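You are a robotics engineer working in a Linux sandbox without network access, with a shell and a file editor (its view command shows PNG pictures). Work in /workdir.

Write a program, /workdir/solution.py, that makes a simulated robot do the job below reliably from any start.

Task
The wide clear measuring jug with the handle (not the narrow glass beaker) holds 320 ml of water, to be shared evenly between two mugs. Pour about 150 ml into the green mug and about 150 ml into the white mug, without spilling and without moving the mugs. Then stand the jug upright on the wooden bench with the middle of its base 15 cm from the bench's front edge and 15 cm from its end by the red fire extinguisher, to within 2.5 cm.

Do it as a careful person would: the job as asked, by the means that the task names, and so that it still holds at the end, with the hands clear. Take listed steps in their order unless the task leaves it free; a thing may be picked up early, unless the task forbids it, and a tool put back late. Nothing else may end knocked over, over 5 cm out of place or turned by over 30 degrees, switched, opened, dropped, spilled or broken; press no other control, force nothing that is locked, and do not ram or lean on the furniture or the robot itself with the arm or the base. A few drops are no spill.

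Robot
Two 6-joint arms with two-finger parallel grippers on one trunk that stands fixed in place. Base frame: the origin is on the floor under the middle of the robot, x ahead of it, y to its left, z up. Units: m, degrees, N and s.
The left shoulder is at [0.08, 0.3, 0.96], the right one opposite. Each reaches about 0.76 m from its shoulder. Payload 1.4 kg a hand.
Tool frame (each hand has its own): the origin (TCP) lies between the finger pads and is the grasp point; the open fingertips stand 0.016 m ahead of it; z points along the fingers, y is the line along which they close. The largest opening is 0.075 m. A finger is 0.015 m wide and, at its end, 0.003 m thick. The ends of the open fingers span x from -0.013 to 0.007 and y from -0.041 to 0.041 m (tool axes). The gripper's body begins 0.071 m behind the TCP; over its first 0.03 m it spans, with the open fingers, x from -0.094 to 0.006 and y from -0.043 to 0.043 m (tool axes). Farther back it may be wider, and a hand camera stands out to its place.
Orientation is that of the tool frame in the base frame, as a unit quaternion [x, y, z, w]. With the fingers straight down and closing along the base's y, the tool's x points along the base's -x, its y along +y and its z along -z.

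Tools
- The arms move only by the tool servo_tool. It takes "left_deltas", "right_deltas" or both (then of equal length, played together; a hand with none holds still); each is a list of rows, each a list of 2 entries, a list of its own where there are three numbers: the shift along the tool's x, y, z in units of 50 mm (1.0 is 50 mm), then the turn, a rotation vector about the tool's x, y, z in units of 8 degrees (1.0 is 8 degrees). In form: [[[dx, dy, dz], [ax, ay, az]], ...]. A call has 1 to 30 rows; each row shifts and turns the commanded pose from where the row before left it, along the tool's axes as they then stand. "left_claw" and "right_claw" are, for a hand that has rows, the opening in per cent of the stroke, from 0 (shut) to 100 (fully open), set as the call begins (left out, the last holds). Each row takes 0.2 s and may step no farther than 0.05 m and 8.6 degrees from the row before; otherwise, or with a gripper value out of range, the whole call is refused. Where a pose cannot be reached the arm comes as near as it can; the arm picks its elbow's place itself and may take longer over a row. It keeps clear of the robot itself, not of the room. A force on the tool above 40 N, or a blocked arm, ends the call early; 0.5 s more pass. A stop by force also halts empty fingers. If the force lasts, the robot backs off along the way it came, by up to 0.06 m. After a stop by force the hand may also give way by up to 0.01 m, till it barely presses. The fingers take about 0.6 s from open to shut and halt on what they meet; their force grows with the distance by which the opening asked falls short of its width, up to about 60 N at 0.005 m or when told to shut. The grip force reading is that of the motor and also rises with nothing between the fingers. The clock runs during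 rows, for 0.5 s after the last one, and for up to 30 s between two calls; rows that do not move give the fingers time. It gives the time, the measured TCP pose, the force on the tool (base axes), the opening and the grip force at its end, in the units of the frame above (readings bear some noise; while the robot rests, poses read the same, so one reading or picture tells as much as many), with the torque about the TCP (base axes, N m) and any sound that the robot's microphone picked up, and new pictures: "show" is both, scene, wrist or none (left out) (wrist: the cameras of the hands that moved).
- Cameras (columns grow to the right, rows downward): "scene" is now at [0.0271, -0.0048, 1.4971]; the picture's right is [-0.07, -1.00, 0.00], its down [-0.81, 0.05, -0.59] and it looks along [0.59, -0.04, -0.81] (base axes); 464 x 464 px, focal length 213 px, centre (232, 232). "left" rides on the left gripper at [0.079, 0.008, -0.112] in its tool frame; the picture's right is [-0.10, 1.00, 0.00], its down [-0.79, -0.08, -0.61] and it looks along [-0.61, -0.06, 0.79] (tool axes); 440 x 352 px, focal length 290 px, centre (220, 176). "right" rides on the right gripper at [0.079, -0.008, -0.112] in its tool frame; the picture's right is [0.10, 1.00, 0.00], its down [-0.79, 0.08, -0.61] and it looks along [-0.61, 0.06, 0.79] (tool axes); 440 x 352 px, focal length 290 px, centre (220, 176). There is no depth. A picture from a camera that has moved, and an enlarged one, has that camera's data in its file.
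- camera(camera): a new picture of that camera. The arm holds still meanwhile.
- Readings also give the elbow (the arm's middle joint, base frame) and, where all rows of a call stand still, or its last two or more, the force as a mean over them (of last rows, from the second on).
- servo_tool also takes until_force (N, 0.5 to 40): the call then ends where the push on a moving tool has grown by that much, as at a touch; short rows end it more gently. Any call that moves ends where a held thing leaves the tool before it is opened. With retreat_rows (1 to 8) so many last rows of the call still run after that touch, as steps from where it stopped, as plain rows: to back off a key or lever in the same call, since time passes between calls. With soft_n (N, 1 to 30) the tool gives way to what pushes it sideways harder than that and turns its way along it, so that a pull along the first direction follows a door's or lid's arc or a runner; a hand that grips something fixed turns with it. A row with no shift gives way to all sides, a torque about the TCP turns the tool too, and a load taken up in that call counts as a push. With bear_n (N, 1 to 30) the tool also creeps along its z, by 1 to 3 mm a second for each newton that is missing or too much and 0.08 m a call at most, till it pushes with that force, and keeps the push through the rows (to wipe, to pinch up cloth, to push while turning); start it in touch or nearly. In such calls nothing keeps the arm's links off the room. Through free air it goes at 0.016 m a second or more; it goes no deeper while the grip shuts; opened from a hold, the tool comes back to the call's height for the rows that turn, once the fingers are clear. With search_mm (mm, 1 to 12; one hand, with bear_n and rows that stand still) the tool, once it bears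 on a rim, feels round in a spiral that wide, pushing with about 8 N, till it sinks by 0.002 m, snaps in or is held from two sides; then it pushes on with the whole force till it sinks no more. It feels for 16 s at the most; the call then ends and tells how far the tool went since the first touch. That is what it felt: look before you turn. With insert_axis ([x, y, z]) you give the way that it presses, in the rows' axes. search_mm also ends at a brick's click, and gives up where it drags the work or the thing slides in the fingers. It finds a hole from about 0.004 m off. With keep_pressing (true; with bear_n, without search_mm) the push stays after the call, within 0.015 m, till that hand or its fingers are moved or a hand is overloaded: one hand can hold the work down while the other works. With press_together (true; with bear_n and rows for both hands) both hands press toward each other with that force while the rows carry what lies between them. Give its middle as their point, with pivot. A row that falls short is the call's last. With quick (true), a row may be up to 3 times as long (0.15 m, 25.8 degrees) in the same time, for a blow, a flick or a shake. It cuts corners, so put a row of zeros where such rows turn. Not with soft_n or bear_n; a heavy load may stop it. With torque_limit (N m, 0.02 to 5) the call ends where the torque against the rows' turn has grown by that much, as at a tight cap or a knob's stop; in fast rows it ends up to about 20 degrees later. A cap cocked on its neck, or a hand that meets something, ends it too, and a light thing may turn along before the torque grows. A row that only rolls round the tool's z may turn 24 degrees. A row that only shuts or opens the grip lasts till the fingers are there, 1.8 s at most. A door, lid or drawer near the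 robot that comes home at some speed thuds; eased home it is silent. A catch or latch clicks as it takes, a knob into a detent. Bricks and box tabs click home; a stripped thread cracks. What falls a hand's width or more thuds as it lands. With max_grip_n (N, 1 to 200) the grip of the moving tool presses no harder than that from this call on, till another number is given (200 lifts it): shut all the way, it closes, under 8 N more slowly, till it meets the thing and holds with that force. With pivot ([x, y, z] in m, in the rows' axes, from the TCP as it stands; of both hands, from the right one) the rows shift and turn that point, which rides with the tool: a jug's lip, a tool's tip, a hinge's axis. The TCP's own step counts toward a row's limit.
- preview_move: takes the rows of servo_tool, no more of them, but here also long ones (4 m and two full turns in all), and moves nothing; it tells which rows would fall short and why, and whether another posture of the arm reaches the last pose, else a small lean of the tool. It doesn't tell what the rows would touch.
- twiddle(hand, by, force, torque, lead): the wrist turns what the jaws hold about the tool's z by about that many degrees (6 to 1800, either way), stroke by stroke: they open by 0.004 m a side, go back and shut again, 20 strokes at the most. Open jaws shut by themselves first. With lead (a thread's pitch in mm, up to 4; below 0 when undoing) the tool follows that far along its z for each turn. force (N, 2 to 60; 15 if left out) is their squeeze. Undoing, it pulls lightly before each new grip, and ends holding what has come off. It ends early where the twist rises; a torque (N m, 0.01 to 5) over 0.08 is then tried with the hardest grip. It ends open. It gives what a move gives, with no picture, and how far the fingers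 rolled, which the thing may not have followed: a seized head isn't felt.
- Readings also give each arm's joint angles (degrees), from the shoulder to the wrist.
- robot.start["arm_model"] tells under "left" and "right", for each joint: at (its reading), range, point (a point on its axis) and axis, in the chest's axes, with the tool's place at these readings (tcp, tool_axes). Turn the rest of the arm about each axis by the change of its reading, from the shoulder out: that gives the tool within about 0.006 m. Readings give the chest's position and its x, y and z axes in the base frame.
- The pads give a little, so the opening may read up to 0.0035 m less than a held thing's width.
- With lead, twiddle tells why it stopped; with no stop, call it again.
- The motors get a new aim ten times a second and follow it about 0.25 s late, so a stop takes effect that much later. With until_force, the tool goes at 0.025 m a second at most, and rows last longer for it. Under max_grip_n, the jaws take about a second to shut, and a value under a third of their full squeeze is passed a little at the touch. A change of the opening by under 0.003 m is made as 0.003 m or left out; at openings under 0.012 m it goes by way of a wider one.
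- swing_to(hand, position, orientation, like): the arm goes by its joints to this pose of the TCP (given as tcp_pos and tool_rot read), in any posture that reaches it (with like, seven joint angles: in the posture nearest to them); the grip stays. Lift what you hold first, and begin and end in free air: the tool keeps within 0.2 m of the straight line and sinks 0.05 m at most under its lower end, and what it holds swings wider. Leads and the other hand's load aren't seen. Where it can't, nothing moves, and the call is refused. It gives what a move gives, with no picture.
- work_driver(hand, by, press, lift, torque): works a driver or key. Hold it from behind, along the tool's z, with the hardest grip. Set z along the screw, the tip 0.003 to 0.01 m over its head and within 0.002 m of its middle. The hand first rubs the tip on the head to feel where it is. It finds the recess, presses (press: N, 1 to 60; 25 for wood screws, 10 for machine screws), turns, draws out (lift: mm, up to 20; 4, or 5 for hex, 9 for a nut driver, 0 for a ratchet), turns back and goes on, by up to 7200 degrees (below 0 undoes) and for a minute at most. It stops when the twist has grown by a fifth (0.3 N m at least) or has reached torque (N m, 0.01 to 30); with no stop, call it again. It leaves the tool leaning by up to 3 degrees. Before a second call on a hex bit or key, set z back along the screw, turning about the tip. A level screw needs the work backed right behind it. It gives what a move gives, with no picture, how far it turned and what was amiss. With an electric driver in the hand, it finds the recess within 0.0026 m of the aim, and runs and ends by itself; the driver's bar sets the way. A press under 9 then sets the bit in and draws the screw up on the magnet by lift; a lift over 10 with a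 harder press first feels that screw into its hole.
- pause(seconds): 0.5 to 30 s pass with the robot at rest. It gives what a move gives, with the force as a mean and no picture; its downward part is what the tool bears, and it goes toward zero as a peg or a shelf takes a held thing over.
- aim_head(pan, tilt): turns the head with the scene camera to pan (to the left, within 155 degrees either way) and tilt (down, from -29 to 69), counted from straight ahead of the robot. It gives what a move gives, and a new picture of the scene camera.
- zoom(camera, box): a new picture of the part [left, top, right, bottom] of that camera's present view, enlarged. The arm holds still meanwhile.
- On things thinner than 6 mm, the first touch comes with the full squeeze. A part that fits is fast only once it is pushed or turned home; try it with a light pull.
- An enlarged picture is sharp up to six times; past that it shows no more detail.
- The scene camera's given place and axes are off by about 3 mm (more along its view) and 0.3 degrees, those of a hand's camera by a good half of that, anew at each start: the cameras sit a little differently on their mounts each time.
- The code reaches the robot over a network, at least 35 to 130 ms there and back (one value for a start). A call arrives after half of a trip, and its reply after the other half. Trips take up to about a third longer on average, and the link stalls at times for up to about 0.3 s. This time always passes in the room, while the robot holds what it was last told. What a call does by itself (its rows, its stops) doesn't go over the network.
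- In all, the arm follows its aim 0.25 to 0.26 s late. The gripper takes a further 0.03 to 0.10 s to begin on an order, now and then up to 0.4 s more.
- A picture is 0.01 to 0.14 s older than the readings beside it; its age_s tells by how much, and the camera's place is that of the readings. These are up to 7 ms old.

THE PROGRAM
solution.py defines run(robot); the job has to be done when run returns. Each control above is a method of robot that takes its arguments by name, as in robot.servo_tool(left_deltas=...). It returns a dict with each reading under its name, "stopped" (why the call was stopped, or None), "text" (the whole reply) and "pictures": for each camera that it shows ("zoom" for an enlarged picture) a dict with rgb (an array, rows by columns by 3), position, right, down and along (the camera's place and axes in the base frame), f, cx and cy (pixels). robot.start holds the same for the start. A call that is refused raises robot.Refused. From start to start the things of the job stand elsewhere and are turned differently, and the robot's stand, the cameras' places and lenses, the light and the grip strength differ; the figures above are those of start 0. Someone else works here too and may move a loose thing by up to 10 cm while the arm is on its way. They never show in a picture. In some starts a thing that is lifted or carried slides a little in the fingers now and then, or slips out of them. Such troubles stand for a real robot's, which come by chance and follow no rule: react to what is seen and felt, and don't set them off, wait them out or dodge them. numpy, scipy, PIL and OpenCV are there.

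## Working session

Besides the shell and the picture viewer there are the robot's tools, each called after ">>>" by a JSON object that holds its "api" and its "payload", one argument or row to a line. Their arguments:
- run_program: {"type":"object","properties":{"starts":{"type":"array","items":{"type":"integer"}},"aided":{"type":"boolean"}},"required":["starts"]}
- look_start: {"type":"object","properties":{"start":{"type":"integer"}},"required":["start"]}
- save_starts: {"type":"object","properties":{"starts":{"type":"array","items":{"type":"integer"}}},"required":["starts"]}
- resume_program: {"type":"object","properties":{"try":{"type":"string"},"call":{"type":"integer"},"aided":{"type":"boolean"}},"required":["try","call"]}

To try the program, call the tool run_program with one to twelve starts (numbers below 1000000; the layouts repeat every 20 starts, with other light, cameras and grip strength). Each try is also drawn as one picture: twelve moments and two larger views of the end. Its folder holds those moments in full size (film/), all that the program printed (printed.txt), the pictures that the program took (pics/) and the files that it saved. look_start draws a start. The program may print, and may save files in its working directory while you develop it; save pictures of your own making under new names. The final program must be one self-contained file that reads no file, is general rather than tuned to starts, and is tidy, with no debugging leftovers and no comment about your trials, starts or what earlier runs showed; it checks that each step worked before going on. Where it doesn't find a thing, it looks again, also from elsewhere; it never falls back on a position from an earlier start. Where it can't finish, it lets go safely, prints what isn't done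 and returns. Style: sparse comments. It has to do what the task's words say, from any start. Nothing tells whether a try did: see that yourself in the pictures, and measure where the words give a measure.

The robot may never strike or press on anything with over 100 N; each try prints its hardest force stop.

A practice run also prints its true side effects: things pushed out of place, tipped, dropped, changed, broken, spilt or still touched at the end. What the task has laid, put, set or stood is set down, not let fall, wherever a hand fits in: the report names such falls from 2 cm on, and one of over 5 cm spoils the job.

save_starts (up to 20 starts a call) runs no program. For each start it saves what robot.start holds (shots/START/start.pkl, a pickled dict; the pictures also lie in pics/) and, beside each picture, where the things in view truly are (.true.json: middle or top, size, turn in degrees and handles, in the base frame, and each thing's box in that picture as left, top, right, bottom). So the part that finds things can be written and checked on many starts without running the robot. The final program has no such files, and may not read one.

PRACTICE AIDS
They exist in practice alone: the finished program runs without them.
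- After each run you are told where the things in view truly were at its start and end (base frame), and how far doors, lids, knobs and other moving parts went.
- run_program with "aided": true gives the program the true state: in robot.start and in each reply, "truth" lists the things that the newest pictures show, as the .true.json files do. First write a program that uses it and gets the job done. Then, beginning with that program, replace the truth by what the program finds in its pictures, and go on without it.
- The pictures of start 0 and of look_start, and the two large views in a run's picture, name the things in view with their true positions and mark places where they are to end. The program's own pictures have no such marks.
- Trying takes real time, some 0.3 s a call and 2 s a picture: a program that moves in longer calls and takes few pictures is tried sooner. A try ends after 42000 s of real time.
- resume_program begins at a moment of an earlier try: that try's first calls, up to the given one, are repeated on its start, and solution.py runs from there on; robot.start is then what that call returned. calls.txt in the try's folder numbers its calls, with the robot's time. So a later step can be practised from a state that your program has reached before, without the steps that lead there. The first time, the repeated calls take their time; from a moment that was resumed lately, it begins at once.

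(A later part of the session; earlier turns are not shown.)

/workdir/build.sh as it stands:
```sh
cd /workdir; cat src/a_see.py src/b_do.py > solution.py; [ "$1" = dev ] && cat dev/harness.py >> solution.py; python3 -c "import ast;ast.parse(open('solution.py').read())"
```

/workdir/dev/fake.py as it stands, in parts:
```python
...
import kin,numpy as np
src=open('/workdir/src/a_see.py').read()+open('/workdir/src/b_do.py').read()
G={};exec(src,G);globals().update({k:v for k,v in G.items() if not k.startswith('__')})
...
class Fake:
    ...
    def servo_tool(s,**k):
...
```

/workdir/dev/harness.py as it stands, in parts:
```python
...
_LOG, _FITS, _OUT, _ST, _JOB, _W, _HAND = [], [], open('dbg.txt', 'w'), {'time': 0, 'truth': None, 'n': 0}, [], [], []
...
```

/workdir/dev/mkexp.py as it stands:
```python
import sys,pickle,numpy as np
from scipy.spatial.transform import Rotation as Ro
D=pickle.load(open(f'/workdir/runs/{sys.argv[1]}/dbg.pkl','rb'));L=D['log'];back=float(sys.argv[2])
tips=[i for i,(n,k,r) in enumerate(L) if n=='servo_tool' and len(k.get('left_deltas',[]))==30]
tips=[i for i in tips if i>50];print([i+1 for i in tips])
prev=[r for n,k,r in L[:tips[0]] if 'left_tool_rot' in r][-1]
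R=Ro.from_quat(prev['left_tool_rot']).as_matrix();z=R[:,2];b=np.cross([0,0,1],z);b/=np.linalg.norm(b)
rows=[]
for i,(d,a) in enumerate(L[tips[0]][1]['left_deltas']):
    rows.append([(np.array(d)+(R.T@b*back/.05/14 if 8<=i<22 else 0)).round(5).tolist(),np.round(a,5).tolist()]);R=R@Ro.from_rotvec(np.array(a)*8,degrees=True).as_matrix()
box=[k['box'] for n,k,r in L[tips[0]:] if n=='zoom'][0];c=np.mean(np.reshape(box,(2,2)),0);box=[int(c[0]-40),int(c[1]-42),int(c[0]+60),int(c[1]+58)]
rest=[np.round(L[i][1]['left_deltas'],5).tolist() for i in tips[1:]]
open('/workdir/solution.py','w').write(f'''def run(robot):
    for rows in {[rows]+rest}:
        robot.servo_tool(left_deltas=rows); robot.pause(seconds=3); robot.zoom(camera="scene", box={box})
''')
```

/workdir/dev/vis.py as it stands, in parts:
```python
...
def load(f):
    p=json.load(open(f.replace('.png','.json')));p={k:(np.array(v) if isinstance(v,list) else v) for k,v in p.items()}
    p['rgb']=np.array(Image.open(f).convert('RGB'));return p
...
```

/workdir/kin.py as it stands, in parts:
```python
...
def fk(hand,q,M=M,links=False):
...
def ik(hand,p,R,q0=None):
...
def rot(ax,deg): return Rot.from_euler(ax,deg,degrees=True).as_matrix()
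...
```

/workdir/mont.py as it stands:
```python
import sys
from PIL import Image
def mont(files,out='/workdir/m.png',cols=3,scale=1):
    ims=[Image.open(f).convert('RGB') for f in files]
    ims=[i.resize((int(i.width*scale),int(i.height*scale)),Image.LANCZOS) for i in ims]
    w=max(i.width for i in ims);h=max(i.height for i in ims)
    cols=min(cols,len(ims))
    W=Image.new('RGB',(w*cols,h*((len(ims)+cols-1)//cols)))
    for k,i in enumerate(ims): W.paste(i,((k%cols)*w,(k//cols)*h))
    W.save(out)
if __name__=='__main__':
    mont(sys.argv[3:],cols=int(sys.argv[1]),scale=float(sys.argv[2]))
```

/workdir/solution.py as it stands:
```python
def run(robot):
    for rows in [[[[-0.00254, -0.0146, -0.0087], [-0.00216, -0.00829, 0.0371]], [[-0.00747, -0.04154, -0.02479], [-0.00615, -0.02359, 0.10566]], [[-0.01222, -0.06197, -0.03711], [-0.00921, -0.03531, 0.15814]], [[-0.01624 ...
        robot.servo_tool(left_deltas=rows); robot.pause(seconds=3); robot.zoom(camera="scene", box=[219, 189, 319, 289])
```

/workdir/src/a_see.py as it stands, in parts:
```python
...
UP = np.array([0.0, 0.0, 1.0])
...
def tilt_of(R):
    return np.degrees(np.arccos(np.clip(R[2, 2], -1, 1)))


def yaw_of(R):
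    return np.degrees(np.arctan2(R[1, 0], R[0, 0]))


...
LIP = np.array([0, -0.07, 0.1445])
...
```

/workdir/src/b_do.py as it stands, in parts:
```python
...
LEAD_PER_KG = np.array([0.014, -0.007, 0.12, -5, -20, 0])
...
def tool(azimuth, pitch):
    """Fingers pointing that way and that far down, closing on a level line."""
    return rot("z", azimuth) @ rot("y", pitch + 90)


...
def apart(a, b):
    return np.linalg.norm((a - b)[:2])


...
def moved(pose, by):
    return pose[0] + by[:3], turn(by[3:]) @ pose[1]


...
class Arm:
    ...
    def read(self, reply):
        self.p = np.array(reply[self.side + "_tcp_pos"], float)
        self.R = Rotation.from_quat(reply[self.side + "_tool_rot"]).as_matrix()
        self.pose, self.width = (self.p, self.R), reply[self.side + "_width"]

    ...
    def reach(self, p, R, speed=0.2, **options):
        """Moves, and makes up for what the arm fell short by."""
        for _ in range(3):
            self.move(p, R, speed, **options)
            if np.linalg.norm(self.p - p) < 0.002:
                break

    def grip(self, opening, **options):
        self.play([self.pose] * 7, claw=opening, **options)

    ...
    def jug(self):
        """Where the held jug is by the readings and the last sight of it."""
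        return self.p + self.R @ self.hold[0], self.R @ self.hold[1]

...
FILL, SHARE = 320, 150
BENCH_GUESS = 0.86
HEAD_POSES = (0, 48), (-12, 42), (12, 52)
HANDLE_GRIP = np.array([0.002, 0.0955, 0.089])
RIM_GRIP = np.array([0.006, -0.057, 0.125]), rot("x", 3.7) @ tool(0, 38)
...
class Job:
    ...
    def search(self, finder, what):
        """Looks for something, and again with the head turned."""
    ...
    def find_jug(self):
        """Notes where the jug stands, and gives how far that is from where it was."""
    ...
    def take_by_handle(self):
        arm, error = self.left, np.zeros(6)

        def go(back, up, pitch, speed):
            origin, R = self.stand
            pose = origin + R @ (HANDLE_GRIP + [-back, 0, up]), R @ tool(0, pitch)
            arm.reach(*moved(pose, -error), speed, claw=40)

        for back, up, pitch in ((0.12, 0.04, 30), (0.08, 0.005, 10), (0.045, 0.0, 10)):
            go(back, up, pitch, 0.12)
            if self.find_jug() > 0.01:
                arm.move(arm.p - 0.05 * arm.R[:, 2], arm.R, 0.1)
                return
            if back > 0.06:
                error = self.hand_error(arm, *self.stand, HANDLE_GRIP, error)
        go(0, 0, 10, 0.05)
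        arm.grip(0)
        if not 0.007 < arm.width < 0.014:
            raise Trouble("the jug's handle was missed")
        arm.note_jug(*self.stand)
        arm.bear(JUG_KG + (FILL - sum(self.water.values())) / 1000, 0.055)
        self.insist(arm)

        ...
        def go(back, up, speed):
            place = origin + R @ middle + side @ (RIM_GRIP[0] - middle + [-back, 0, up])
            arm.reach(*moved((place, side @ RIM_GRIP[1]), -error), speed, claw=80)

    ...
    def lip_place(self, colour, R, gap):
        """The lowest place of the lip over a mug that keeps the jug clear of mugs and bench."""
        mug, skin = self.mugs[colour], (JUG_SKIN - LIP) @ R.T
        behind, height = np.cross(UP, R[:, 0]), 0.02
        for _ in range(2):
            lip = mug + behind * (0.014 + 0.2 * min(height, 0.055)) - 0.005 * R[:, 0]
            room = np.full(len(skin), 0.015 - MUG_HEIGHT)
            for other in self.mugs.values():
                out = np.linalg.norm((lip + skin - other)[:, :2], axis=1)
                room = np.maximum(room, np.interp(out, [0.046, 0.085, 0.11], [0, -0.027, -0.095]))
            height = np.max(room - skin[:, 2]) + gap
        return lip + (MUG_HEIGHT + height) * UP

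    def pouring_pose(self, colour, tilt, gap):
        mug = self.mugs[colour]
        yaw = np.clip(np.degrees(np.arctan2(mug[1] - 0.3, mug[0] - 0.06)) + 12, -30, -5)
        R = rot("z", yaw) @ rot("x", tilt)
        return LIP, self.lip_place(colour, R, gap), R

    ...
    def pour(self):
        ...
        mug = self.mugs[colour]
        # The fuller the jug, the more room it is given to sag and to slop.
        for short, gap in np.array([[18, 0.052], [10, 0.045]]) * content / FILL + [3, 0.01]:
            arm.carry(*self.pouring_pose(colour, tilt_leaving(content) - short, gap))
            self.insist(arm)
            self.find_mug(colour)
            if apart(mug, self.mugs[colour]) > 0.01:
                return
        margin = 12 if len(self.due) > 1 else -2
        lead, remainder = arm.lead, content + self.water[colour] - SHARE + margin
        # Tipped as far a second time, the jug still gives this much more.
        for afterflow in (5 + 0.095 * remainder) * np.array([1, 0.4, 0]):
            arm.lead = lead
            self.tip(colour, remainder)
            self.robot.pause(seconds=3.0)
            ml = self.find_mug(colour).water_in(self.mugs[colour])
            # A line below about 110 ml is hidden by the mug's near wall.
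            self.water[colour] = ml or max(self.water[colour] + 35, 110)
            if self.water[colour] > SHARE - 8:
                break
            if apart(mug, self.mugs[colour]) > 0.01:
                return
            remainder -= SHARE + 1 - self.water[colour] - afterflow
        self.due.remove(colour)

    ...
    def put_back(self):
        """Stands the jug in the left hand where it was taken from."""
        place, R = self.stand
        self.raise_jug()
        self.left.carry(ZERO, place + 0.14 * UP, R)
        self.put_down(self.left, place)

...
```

>>> {"api": "resume_program", "payload": {
  "try": "018_start5221",
  "call": 60
}}

```text
start 5221: the program ran to its end; ended at 134 s after 6 calls; force stops 0; side effects: jug tipped; jug is still touched; picture: runs/019_start5221/film.png
truly, at the start (base frame, m): measuring jug middle [0.586, 0.199, 0.932], turned 90.0 degrees; mug middle [0.6, 0.016, 0.907], turned 164.0 degrees; mug middle [0.548, -0.116, 0.907], turned 162.0 degrees; wash bench top [0.79, 0.11, 0.86], turned -90.0 degrees; lab beaker middle [0.58, 0.35, 0.907], turned 90.0 degrees; spray nozzle middle [0.56, 0.48, 0.875], turned 90.0 degrees; teaspoon middle [0.66, 0.45, 0.867], turned -180.0 degrees; spray nozzle middle [0.56, 0.54, 0.875], turned 90.0 degrees; nozzle rig hood middle [0.789, 0.271, 1.051], turned to -0.0 degrees (shut 0.0, open 100.0)
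truly, at the end (base frame, m): measuring jug middle [0.62, -0.008, 1.095], turned 70.0 degrees; mug middle [0.6, 0.016, 0.907], turned 164.0 degrees; mug middle [0.548, -0.116, 0.907], turned 162.0 degrees; nozzle rig hood middle [0.789, 0.271, 1.051], turned to -0.0 degrees (shut 0.0, open 100.0); kettle lid middle [0.901, -0.175, 1.075], turned to -0.0 degrees (shut 0.0, open 82.0); kettle switch middle [0.803, -0.227, 0.898], turned to 0.0 degrees (shut 0.0, open 14.0); kettle middle [0.9, -0.203, 0.974], turned -90.0 degrees; nozzle rig middle [0.84, 0.2, 0.949], turned -90.0 degrees
truly, parts that move: nozzle rig hood turns from 0 (shut) to 100 (open) degrees: -0 at the start, -0 to -0 on the way, -0 at the end; kettle lid turns from 0 (shut) to 82 (open) degrees: -0 at the start, -0 to -0 on the way, -0 at the end; nozzle rig pump button slides from 0 (shut) to 4 (open) mm: -0 at the start, -0 to -0 on the way, -0 at the end; kettle switch turns from 0 (shut) to 14 (open) degrees: 0 at the start, 0 to 0 on the way, 0 at the end
```

```bash
cd /workdir; ls runs/019_start5221/pics | tail -6; python3 mont.py 2 1.7 $(ls runs/019_start5221/pics/*zoom.png | tail -2)
```

```text
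077_zoom.json
077_zoom.png
081_zoom.json
081_zoom.png
085_zoom.json
085_zoom.png
```

View /workdir/m.png

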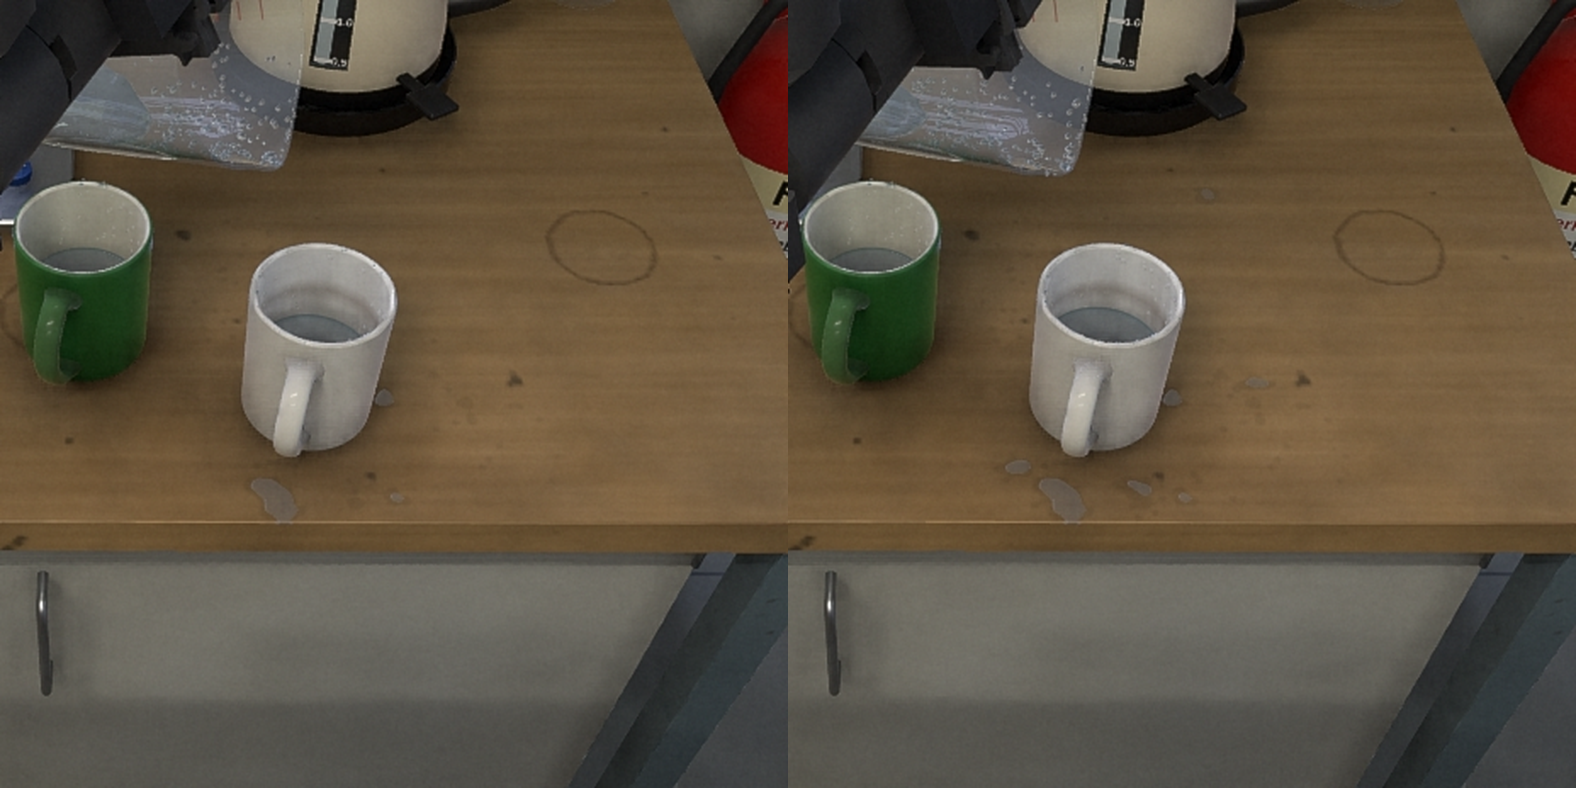

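```bash
cd /workdir && python3 dev/mkexp.py 018_start5221 0.008 && python3 - <<'E'
import re
s=open('/workdir/solution.py').read()
rows=re.search(r'for rows in (.*):\n',s)[1];box=re.search(r'box=(\[.*?\])',s)[1];b=eval(box);b=[b[0]+8,b[1]+5,b[0]+68,b[1]+65]
open('/workdir/solution.py','w').write(f'''def run(robot):
    rows={rows}[0]
    for part in (rows[:12],rows[12:15],rows[15:20],rows[20:24]):
        robot.servo_tool(left_deltas=part); robot.zoom(camera="scene", box={b})
''')
E
```

```text
[61, 65]
```

>>> {"api": "resume_program", "payload": {
  "try": "018_start5221",
  "call": 60
}}

```text
start 5221: the program ran to its end; ended at 121 s after 8 calls; force stops 0; side effects: jug tipped; jug is still touched; picture: runs/020_start5221/film.png
truly, at the start (base frame, m): measuring jug middle [0.586, 0.199, 0.932], turned 90.0 degrees; mug middle [0.6, 0.016, 0.907], turned 164.0 degrees; mug middle [0.548, -0.116, 0.907], turned 162.0 degrees; wash bench top [0.79, 0.11, 0.86], turned -90.0 degrees; lab beaker middle [0.58, 0.35, 0.907], turned 90.0 degrees; spray nozzle middle [0.56, 0.48, 0.875], turned 90.0 degrees; teaspoon middle [0.66, 0.45, 0.867], turned -180.0 degrees; spray nozzle middle [0.56, 0.54, 0.875], turned 90.0 degrees; nozzle rig hood middle [0.789, 0.271, 1.051], turned to -0.0 degrees (shut 0.0, open 100.0)
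truly, at the end (base frame, m): measuring jug middle [0.61, -0.02, 1.072], turned 82.0 degrees; mug middle [0.6, 0.016, 0.907], turned 164.0 degrees; mug middle [0.548, -0.116, 0.907], turned 162.0 degrees; kettle lid middle [0.901, -0.175, 1.075], turned to -0.0 degrees (shut 0.0, open 82.0); nozzle rig hood middle [0.789, 0.271, 1.051], turned to -0.0 degrees (shut 0.0, open 100.0); kettle switch middle [0.803, -0.227, 0.898], turned to 0.0 degrees (shut 0.0, open 14.0); kettle middle [0.9, -0.203, 0.974], turned -90.0 degrees; nozzle rig middle [0.84, 0.2, 0.949], turned -90.0 degrees; kettle base middle [0.9, -0.172, 0.871], turned -90.0 degrees
truly, parts that move: nozzle rig hood turns from 0 (shut) to 100 (open) degrees: -0 at the start, -0 to -0 on the way, -0 at the end; nozzle rig pump button slides from 0 (shut) to 4 (open) mm: -0 at the start, -0 to -0 on the way, -0 at the end; kettle lid turns from 0 (shut) to 82 (open) degrees: -0 at the start, -0 to -0 on the way, -0 at the end; kettle switch turns from 0 (shut) to 14 (open) degrees: 0 at the start, 0 to 0 on the way, 0 at the end
```

```bash
cd /workdir; python3 mont.py 4 1 $(ls runs/020_start5221/pics/*zoom.png | tail -4)
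```

```text
(no output)
```

View /workdir/m.png

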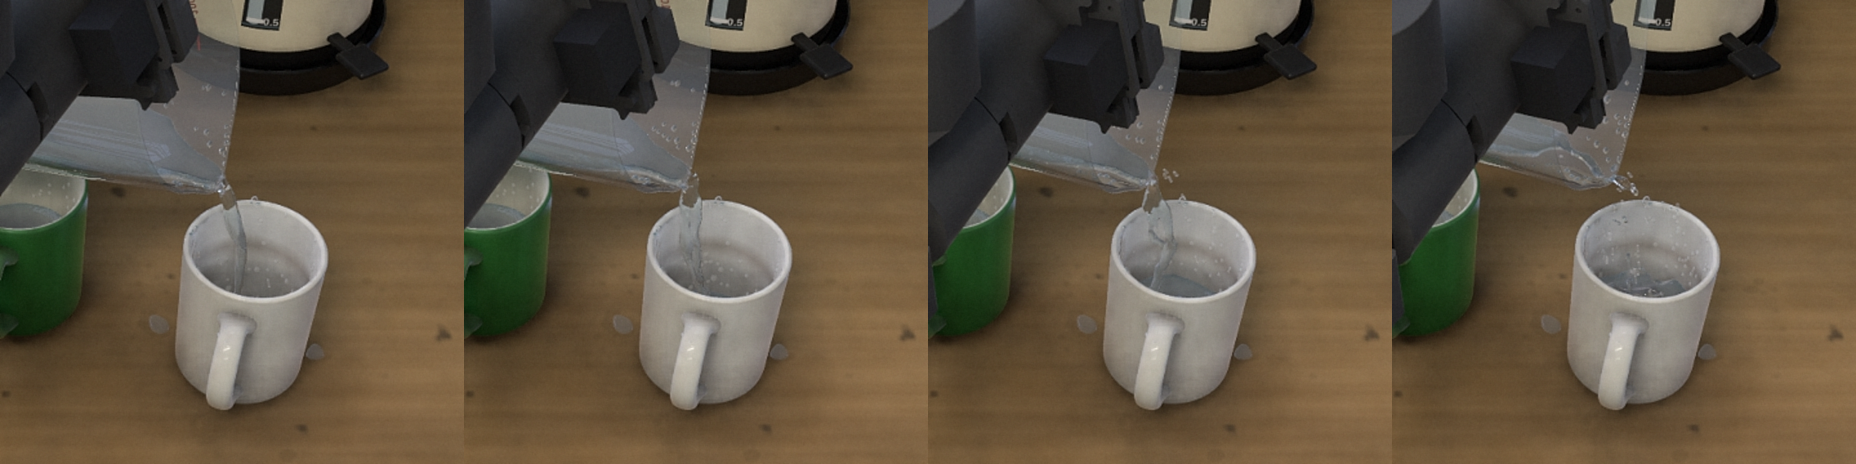

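```bash
cd /workdir && python3 - <<'E'
s=open('src/b_do.py').read()
def rep(a,b):
    global s
    assert s.count(a)==1,a
    s=s.replace(a,b)
rep("""        def go(back, up, pitch, speed):
            origin, R = self.stand
            pose = origin + R @ (HANDLE_GRIP + [-back, 0, up]), R @ tool(0, pitch)
            arm.reach(*moved(pose, -error), speed, claw=40)
""","""        def go(back, up, pitch, speed, opening=40):
            origin, R = self.stand
            pose = origin + R @ (HANDLE_GRIP + [-back, 0, up]), R @ tool(0, pitch)
            arm.reach(*moved(pose, -error), speed, claw=opening)
""")
rep("""        go(0, 0, 10, 0.05)
        arm.grip(0)
""","""        # Once the tips are past the bar, the hand narrows to keep clear of what stands beside it.
        go(0.018, 0, 10, 0.05)
        go(0, 0, 10, 0.03, 24)
        arm.grip(0)
""")
rep("""        behind, height = np.cross(UP, R[:, 0]), 0.02
        for _ in range(2):
            lip = mug + behind * (0.014 + 0.2 * min(height, 0.055)) - 0.005 * R[:, 0]
""","""        behind, height = np.cross(UP, R[:, 0]), 0.02
        throw = np.interp(tilt_of(R), [74, 82], [0.014, 0.018])
        for _ in range(2):
            lip = mug + behind * (throw + 0.2 * min(height, 0.055)) - 0.005 * R[:, 0]
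""")
rep("margin = 12 if len(self.due) > 1 else -2","margin = 12 if len(self.due) > 1 else -7")
rep("if self.water[colour] > SHARE - 8:","if self.water[colour] > SHARE - 10:")
open('src/b_do.py','w').write(s)
E
cat > dev/reach.py <<'E'
import sys;sys.path[:0]=['/workdir','/workdir/dev']
from fake import *
f=Fake(0);q0=np.array(f.start['left_joint angles'])
hold=(tool(0,10).T@-HANDLE_GRIP,tool(0,10).T)
def margin(mug,yaw):
    q=q0.copy();m=99;lim=0
    for tilt,h in ((0,.12),(30,.11),(58,.11),(70,.07),(83,.05)):
        R=rot('z',yaw)@rot('x',tilt);lip=np.r_[mug,.955+h]+np.cross(UP,R[:,0])*.025-.005*R[:,0]
        T=R@hold[1].T;p,T=moved((lip-R@LIP-T@hold[0],T),.3*LEAD_PER_KG)
        q,e=kin.ik('left',p,T,q);L=kin.fk('left',q,links=True)
        if tilt>50: m=min(m,(.5163-np.linalg.norm(L[4]-L[1]))*1000-e);lim=max(lim,e)
    return m,lim
for x in (.5,.58,.66,.72):
    for y in (.12,-.05,-.14,-.2,-.25):
        rule=np.clip(np.degrees(np.arctan2(y-.3,x-.06))+12,-30,-5)
        print(x,y,'rule %.0f: %.0f'%(rule,margin((x,y),rule)[0]),' | ',' '.join('%d:%.0f%s'%(a,*(lambda m:(m[0],'!' if m[1]>1 else ''))(margin((x,y),a))) for a in (-45,-30,-15,0,15,30)))
E
python3 dev/reach.py
```

```text
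0.5 0.12 rule -10: 99  |  -45:99 -30:99 -15:99 0:99 15:99 30:99
0.5 -0.05 rule -27: 99  |  -45:82 -30:99 -15:99 0:99 15:87 30:-21!
0.5 -0.14 rule -30: 70  |  -45:48 -30:70 -15:73 0:52 15:22 30:-34!
0.5 -0.2 rule -30: 39  |  -45:19 -30:39 -15:31 0:7 15:-18! 30:-53!
0.5 -0.25 rule -30: 8  |  -45:-6! -30:8 -15:-5! 0:-22! 15:-47! 30:-81!
0.58 0.12 rule -7: 99  |  -45:46 -30:82 -15:99 0:99 15:99 30:99
0.58 -0.05 rule -22: 63  |  -45:22 -30:52 -15:70 0:63 15:39 30:4
0.58 -0.14 rule -28: 19  |  -45:-7! -30:17 -15:25 0:7 15:-14! 30:-42!
0.58 -0.2 rule -30: -9  |  -45:-29! -30:-9! -15:-10! 0:-24! 15:-45! 30:-74!
0.58 -0.25 rule -30: -31  |  -45:-51! -30:-31! -15:-36! 0:-51! 15:-73! 30:-102!
0.66 0.12 rule -5: 62  |  -45:-16! -30:17 -15:48 0:67 15:64 30:40
0.66 -0.05 rule -18: 8  |  -45:-35! -30:-8! -15:11 0:7 15:-10! 30:-32!
0.66 -0.14 rule -24: -26  |  -45:-61! -30:-34! -15:-22! 0:-32! 15:-49! 30:-74!
0.66 -0.2 rule -28: -54  |  -45:-84! -30:-57! -15:-51! 0:-61! 15:-79! 30:-104!
0.66 -0.25 rule -30: -79  |  -45:-106! -30:-79! -15:-77! 0:-87! 15:-105! 30:-131!
0.72 0.12 rule -5: 14  |  -45:-61! -30:-27! -15:-1! 0:19 15:15 30:-6!
0.72 -0.05 rule -16: -29  |  -45:-82! -30:-50! -15:-28! 0:-28! 15:-42! 30:-62!
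0.72 -0.14 rule -22: -63  |  -45:-108! -30:-76! -15:-59! 0:-65! 15:-79! 30:-102!
0.72 -0.2 rule -25: -91  |  -45:-131! -30:-99! -15:-87! 0:-93! 15:-108! 30:-131!
0.72 -0.25 rule -28: -117  |  -45:-152! -30:-121! -15:-113! 0:-119! 15:-134! 30:-157!
```

```bash
cd /workdir && cat > dev/lay.py <<'E'
import sys;sys.path[:0]=['/workdir','/workdir/dev']
from fake import *
exec(open('dev/reach.py').read().split('for x in')[0])
for n in range(20):
    f=Fake(n);b=f.goal+[.16,.41,0];w=f.mugs['white']
    rule=np.clip(np.degrees(np.arctan2(w[1]-.3,w[0]-.06))+12,-30,-5)
    print(n,'bench',b[:2]*1000,'jug',(f.jug[0]-b)[:2]*1000,'green',(f.mugs['green']-b)[:2]*1000,'white',(w-b)[:2]*1000,'margin %.0f'%margin(w[:2],rule)[0], 'chest',f.start['chest position'],'head',f.start['head pan, tilt'])
E
python3 dev/lay.py
```

```text
0 bench [790. 110.] jug [-180.    71.7] green [-172.5  -98.7] white [-230.6 -253.9] margin 30 chest [0.0, -0.0, 0.9601] head [-3.7, 53.9]
1 bench [790. 110.] jug [-204.    73.7] green [-171.7  -99.2] white [-223.9 -231.9] margin 38 chest [-0.0, 0.0, 0.9598] head [-9.4, 35.7]
2 bench [790. 210.] jug [-175.    58.7] green [-200. -111.] white [-214.3 -226.2] margin 80 chest [-0.0002, -0.0, 0.96] head [1.2, 55.1]
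3 bench [790. 110.] jug [-209.    54.7] green [-210.   -94.7] white [-222.5 -220.3] margin 43 chest [-0.0001, 0.0, 0.96] head [-7.2, 50.1]
4 bench [790. 160.] jug [-173.    63.7] green [-183.7  -95.2] white [-190. -251.] margin 31 chest [-0.0, 0.0001, 0.9602] head [1.0, 50.1]
5 bench [790. 160.] jug [-205.    56.7] green [-212.1 -115.4] white [-191.6 -232.3] margin 41 chest [-0.0, 0.0001, 0.9598] head [-3.7, 49.4]
6 bench [790. 160.] jug [-201.    65.7] green [-231.3  -89.8] white [-167.1 -268. ] margin 7 chest [-0.0002, -0.0002, 0.96] head [-0.9, 43.7]
7 bench [790. 110.] jug [-207.    71.7] green [-188.7  -98.2] white [-239.  -204.1] margin 61 chest [-0.0, 0.0001, 0.9598] head [-2.6, 49.2]
8 bench [790. 210.] jug [-207.    59.7] green [-196.3  -94.6] white [-188.9 -238. ] margin 59 chest [0.0, -0.0001, 0.9601] head [7.2, 46.7]
9 bench [790. 110.] jug [-200.    54.7] green [-200. -111.] white [-220.8 -259.6] margin 21 chest [0.0, 0.0, 0.96] head [-1.4, 36.0]
10 bench [840. 160.] jug [-188.    70.7] green [-235.9  -80.3] white [-185.7 -213.3] margin 11 chest [0.0001, 0.0002, 0.9601] head [2.0, 34.9]
11 bench [790. 160.] jug [-189.    62.7] green [-183.2 -100.4] white [-232.3 -251.3] margin 58 chest [0.0001, 0.0002, 0.96] head [-2.5, 38.4]
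12 bench [790. 160.] jug [-210.    59.7] green [-251.6 -127.1] white [-239.9 -263.3] margin 57 chest [0.0001, -0.0001, 0.9601] head [3.5, 40.4]
13 bench [790. 110.] jug [-201.    67.7] green [-227.   -99.7] white [-174.4 -227.9] margin 7 chest [-0.0, -0.0002, 0.9601] head [-6.3, 50.3]
14 bench [790. 160.] jug [-187.    81.7] green [-208.6  -57.5] white [-195.9 -221.9] margin 49 chest [0.0001, -0.0002, 0.96] head [0.6, 45.8]
15 bench [790. 160.] jug [-197.    67.7] green [-200. -111.] white [-194.7 -204. ] margin 56 chest [0.0002, 0.0001, 0.9601] head [0.4, 53.3]
16 bench [790. 210.] jug [-193.    64.7] green [-211.8 -105.6] white [-249.4 -257.7] margin 90 chest [0.0001, -0.0, 0.9601] head [1.9, 40.6]
17 bench [790. 160.] jug [-176.    70.7] green [-188.3  -71.5] white [-228.3 -213.5] margin 74 chest [0.0, 0.0001, 0.96] head [0.8, 46.0]
18 bench [790. 160.] jug [-187.    74.7] green [-190.3  -85.3] white [-202.5 -230.3] margin 49 chest [0.0001, 0.0001, 0.96] head [4.6, 53.8]
19 bench [790. 210.] jug [-207.    43.7] green [-208.5  -90.7] white [-181. -213.] margin 63 chest [-0.0, -0.0, 0.96] head [-1.4, 34.8]
```

```bash
cd /workdir && cat kin.py && python3 - <<'E'
import pickle,numpy as np
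s=pickle.load(open('shots/0/start.pkl','rb'));m=s['arm_model']['left']
for k,v in m.items(): print(k,v)
E
grep -l preview runs/*/calls.txt; grep -rh -i -A3 "preview\|would fall\|reaches" runs/00*/printed.txt | head -20
```

```text
import numpy as np,pickle
from scipy.spatial.transform import Rotation as Rot
from scipy.optimize import least_squares
S=pickle.load(open('/workdir/shots/0/start.pkl','rb'))
M=S['arm_model']
def fk(hand,q,M=M,links=False):
    m=M[hand];R=np.eye(3);t=np.zeros(3);pts=[]
    for i in range(7):
        a=np.array(m['axis'][i]);c=np.array(m['point'][i])
        pts.append(R@c+t+[0,0,.96])
        if not a.any(): continue
        Ri=Rot.from_rotvec(a/np.linalg.norm(a)*np.radians(q[i]-m['at'][i])).as_matrix()
        t=R@(c-Ri@c)+t;R=R@Ri
    T=Rot.from_matrix(np.array(m['tool_axes']).T).as_matrix()
    if links: return pts
    return R@np.array(m['tcp'])+t+[0,0,.96],R@T
def ik(hand,p,R,q0=None):
    m=M[hand];idx=[0,1,3,4,5,6];rg=np.array(m['range'])[idx]
    q0=np.array(m['at'] if q0 is None else q0,float)
    def full(x):
        q=np.zeros(7);q[idx]=x;return q
    def f(x):
        pp,RR=fk(hand,full(x));return np.r_[(pp-p)*1000,np.degrees(Rot.from_matrix(RR@R.T).as_rotvec())*3]
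    s=least_squares(f,np.clip(q0[idx],rg[:,0]+.1,rg[:,1]-.1),bounds=(rg[:,0],rg[:,1]))
    return full(s.x),np.linalg.norm(s.fun)
def rot(ax,deg): return Rot.from_euler(ax,deg,degrees=True).as_matrix()
def tool(az,pitch,roll=0):
    return rot('z',az)@rot('y',pitch+90)@rot('z',roll)
if __name__=='__main__':
    np.set_printoptions(precision=0,suppress=True)
    print(tool(0,90))
    for pitch in (10,20,30,40):
        print('pitch',pitch)
        Rg=tool(0,pitch)
        for h in ([.58,.26,.96],[.652,.326,.96],[.6,.37,.96],[.46,.3,1.0]):
            print(' grasp',h,*ik('left',np.array(h),Rg))
        for mug in ([.56,-.145],[.65,-.06],[.62,.1],[.54,.1]):
          for yaw in (0,-20):
            out=[]
            for tilt in (0,60,90):
                Rj=rot('z',yaw)@rot('x',tilt)
                lip=np.r_[mug,1.0 if tilt else 1.12]
                q,e=ik('left',lip+Rj@np.array([0,.1665,-.045]),Rj@Rg)
                out.append(f'{q[[0,1,3,4,5,6]]} {e:.0f}')
            print(' pour',mug,yaw,*out)
at [-0.12, 26.71, 0.0, 93.17, 59.91, 90.26, -0.28]
range [[-148.0, 173.0], [-88.0, 118.0], [0.0, 0.0], [2.0, 175.0], [-88.0, 88.0], [2.0, 178.0], [-118.0, 118.0]]
point [[0.06, 0.3, -0.0409], [0.08, 0.3, 0.0], [0.08, 0.3, 0.0], [0.1987, 0.3003, 0.2358], [0.441, 0.3007, 0.1658], [0.4808, 0.3008, 0.092], [0.4414, 0.3009, 0.0565]]
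axis [[0.0, 0.0, -1.0], [-0.002, 1.0, 0.0], [0.0, 0.0, 0.0], [-0.002, 1.0, 0.0], [-0.002, 1.0, 0.0], [1.0, 0.002, 0.0037], [-0.0037, -0.0045, 1.0]]
slides [False, False, False, False, False, False, False]
tcp [0.3979, 0.3016, -0.0746]
tool_axes [[-1.0, 0.003, -0.0036], [0.0029, 1.0, 0.0045], [0.0037, 0.0045, -1.0]]
runs/003_start0/calls.txt
{'stopped': None, 'text': 'left hand would fall short: row 3 (row 3: the arm is stretched; short by 0.04 m and 0.0 degrees; no clear posture reaches the last pose from here)', 'left hand would fall short': 'row 3 (row 3: the arm is stretched; short by 0.04 m and 0.0 degrees; no clear posture reaches the last pose from here)', 'truth': [{'name': 'measuring jug', 'centre': [0.61, 0.197, 0.932], 'size': [0.173, 0.12, 0.145], 'yaw': 90.0, 'tilt': 0, 'foot_top_z': [0.86, 1.005], 'handles': [[0.61, 0.277, 0.94]]}, {'name': 'mug', 'centre': [0.605, -0.003, 0.907], 'size': [0.116, 0.078, 0.095], 'yaw': -131.0, 'tilt': 0, 'foot_top_z': [0.86, 0.955], 'handles': [[0.57, -0.043, 0.915]]}, {'name': 'mug', 'centre': [0.541, -0.139, 0.907], 'size': [0.116, 0.078, 0.095], 'yaw': 165.0, 'tilt': 0, 'foot_top_z': [0.86, 0.955], 'handles': [[0.489, -0.126, 0.915]]}, {'name': 'wash bench', 'top': [0.79, 0.11, 0.86], 'size': [1.06, 0.56], 'yaw': -90.0}, {'name': 'lab beaker', 'centre': [0.58, 0.35, 0.907], 'size': [0.075, 0.071, 0.095], 'yaw': 90.0, 'tilt': 0, 'foot_top_z': [0.86, 0.955]}, {'name': 'spray nozzle', 'centre': [0.56, 0.48, 0.875], 'size': [0.023, 0.023, 0.03], 'yaw': 90.0, 'tilt': 0, 'foot_top_z': [0.86, 0.89]}, {'name': 'kettle switch', 'centre': [0.803, -0.227, 0.898], 'handles': [[0.799, -0.23, 0.902]], 'moves': 'turns', 'axis': [0.5, -0.87, 0.0], 'pivot': [0.837, -0.208, 0.898], 'now': 0.0, 'shut_open': [0.0, 14.0]}, {'name': 'nozzle rig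 hood', 'centre': [0.789, 0.271, 1.051], 'handles': [[0.768, 0.27, 1.085]], 'moves': 'turns', 'axis': [0.0, 1.0, 0.0], 'pivot': [0.83, 0.11, 1.032], 'now': -0.0, 'shut_open': [0.0, 100.0]}], 'pictures': {}}
['Refused', 'start']
```

```bash
cd /workdir && cat > dev/reach2.py <<'E'
import sys;sys.path[:0]=['/workdir','/workdir/dev']
from fake import *
f=Fake(0);q0=np.array(f.start['left_joint angles'])
hold=(tool(0,10).T@-HANDLE_GRIP,tool(0,10).T)
def margin(mug,yaw,shy,roll):
    q=q0.copy();m=[]
    for tilt,h in ((0,.12),(30,.11),(58,.11),(68,.075),(83,.05),(71,.09)):
        R0=rot('z',yaw)@rot('x',tilt);R=R0@rot('z',roll);lip=np.r_[mug,.955+h]+np.cross(UP,R0[:,0])*.025-shy*R0[:,0]
        T=R@hold[1].T;p,T=moved((lip-R@LIP-T@hold[0],T),.3*LEAD_PER_KG)
        q,e=kin.ik('left',p,T,q);L=kin.fk('left',q,links=True)
        if tilt>50: m.append((.5163-np.linalg.norm(L[4]-L[1]))*1000-e)
    return ' '.join('%.0f'%x for x in m)+' q5 %.0f q6 %.0f q7 %.0f'%tuple(q[4:])
for mug in ((.623,-.158),(.673,-.11)):
    for yaw in (-26,-20,-14):
        for shy,roll in ((.005,0),(.015,0),(.005,8),(.015,8),(.015,15)):
            print(mug,yaw,shy,roll,margin(mug,yaw,shy,roll))
E
python3 dev/reach2.py
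```

```text
(0.623, -0.158) -26 0.005 0 -13 -7 -7 -14 q5 9 q6 108 q7 -74
(0.623, -0.158) -26 0.015 0 -6 0 0 -7 q5 11 q6 109 q7 -73
(0.623, -0.158) -26 0.005 8 12 20 20 12 q5 -10 q6 113 q7 -74
(0.623, -0.158) -26 0.015 8 21 29 29 20 q5 -14 q6 113 q7 -74
(0.623, -0.158) -26 0.015 15 43 51 50 42 q5 -32 q6 116 q7 -77
(0.623, -0.158) -20 0.005 0 -8 -4 -8 -12 q5 9 q6 116 q7 -74
(0.623, -0.158) -20 0.015 0 -2 3 -2 -6 q5 11 q6 117 q7 -73
(0.623, -0.158) -20 0.005 8 16 22 17 12 q5 -12 q6 121 q7 -76
(0.623, -0.158) -20 0.015 8 25 30 25 20 q5 -15 q6 122 q7 -76
(0.623, -0.158) -20 0.015 15 45 50 44 41 q5 -33 q6 124 q7 -79
(0.623, -0.158) -14 0.005 0 -5 -4 -11 -12 q5 9 q6 123 q7 -74
(0.623, -0.158) -14 0.015 0 0 3 -5 -6 q5 11 q6 125 q7 -73
(0.623, -0.158) -14 0.005 8 18 20 11 10 q5 -12 q6 129 q7 -77
(0.623, -0.158) -14 0.015 8 26 29 19 18 q5 -15 q6 130 q7 -77
(0.623, -0.158) -14 0.015 15 44 46 36 36 q5 -35 q6 132 q7 -82
(0.673, -0.11) -26 0.005 0 -27 -19 -16 -26 q5 6 q6 100 q7 -73
(0.673, -0.11) -26 0.015 0 -20 -12 -8 -18 q5 8 q6 101 q7 -73
(0.673, -0.11) -26 0.005 8 -3 6 10 -1 q5 1 q6 106 q7 -73
(0.673, -0.11) -26 0.015 8 5 15 19 7 q5 -8 q6 106 q7 -73
(0.673, -0.11) -26 0.015 15 28 38 40 30 q5 -27 q6 109 q7 -74
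(0.673, -0.11) -20 0.005 0 -20 -15 -16 -22 q5 7 q6 107 q7 -74
(0.673, -0.11) -20 0.015 0 -13 -8 -8 -15 q5 9 q6 109 q7 -73
(0.673, -0.11) -20 0.005 8 2 10 9 1 q5 -2 q6 114 q7 -74
(0.673, -0.11) -20 0.015 8 11 19 17 10 q5 -10 q6 115 q7 -74
(0.673, -0.11) -20 0.015 15 32 40 38 31 q5 -29 q6 117 q7 -76
(0.673, -0.11) -14 0.005 0 -15 -12 -17 -20 q5 7 q6 115 q7 -74
(0.673, -0.11) -14 0.015 0 -9 -6 -10 -14 q5 9 q6 116 q7 -73
(0.673, -0.11) -14 0.005 8 6 11 5 1 q5 -3 q6 122 q7 -75
(0.673, -0.11) -14 0.015 8 14 19 14 9 q5 -10 q6 123 q7 -75
(0.673, -0.11) -14 0.015 15 34 38 32 29 q5 -30 q6 125 q7 -79
```

```bash
cd /workdir && python3 - <<'E'
s=open('src/b_do.py').read()
def rep(a,b):
    global s
    assert s.count(a)==1,a
    s=s.replace(a,b)
rep("""        mug = self.mugs[colour]
        yaw = np.clip(np.degrees(np.arctan2(mug[1] - 0.3, mug[0] - 0.06)) + 12, -30, -5)
        R = rot("z", yaw) @ rot("x", tilt)
""","""        x, y = (self.mugs[colour] - LEFT_SHOULDER)[:2]
        yaw = np.clip(np.degrees(np.arctan2(y, x)) + 12, -30, -5)
        # Leaning the handle toward the robot brings a far mug within reach.
        lean = np.interp(np.hypot(x, y), [0.69, 0.76], [0, 15])
        R = rot("z", yaw) @ rot("x", tilt) @ rot("z", lean)
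""")
rep("BENCH_GUESS = 0.86\n","BENCH_GUESS = 0.86\nLEFT_SHOULDER = np.array([0.06, 0.3, 0.96])\n")
open('src/b_do.py','w').write(s)
E
cat > dev/far.py <<'E'
import sys;sys.path[:0]=['/workdir','/workdir/dev']
from fake import *
import io,contextlib
for n,g,w in ((0,(.62,0),(.623,-.16)),(0,(.54,0),(.623,-.16)),(10,(.67,.03),(.673,-.11)),(10,(.6,.03),(.673,-.14))):
    f=Fake(n);f.mugs=dict(green=np.r_[g,.86],white=np.r_[w,.86])
    with contextlib.redirect_stdout(io.StringIO()): run(f)
    print(w,f.ml,'clear %.0f'%(f.clear*1000),'ik %.1f'%f.worst,' '.join('%d%s%d:%.0f'%(k,v[1],v[2],v[0]) for k,v in f.mg.items() if v[0]<25))
E
python3 dev/far.py
cat > dev/extra.py <<'E'

# ---- forced rare paths
_pp = Job.pouring_pose
def _lean(s, colour, tilt, gap):
    L, p, R = _pp(s, colour, tilt, gap)
    if colour == 'white':
        R = R @ rot('z', 11); p = s.lip_place(colour, R, gap)
    return L, p, R
Job.pouring_pose = _lean
_pour = Job.pour
def _pour2(s):
    if s.due == ['white'] and not _ST.get('back'):
        _ST['back'] = 1; was = s.stand[0]; s.put_back(); s.find_jug(); print('PUT BACK off', round(apart(was, s.stand[0]) * 1000), 'yaw', round(yaw_of(s.stand[1])))
    else: _pour(s)
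Job.pour = _pour2
_del = Job.deliver
def _del2(s):
    goal = s.goal
    if not _ST.get('off'): _ST['off'] = 1; s.goal = goal + [-0.025, 0.012, 0]
    try: _del(s)
    finally: s.goal = goal
Job.deliver = _del2
E
sh build.sh dev; cat dev/extra.py >> solution.py
```

```text
(0.623, -0.16) {'green': np.float64(139.03858984427387), 'white': np.float64(162.80551734775256)} clear 12 ik 0.0 17l17:12 18l4:13 19l30:16 20l24:17
(0.623, -0.16) {'green': np.float64(142.7663444561887), 'white': np.float64(162.4862687196649)} clear 12 ik 0.0 
(0.673, -0.11) {'green': np.float64(137.26742263974455), 'white': np.float64(161.11741338235927)} clear 12 ik 0.0 17l15:9 18l4:9 19l30:12 20l25:12 37r4:22 38r4:22
(0.673, -0.14) {'green': np.float64(138.3616628923778), 'white': np.float64(161.54554780837836)} clear 12 ik 0.0 17l20:20 18l4:20 19l30:15 20l25:18 37r4:21 38r4:22
```

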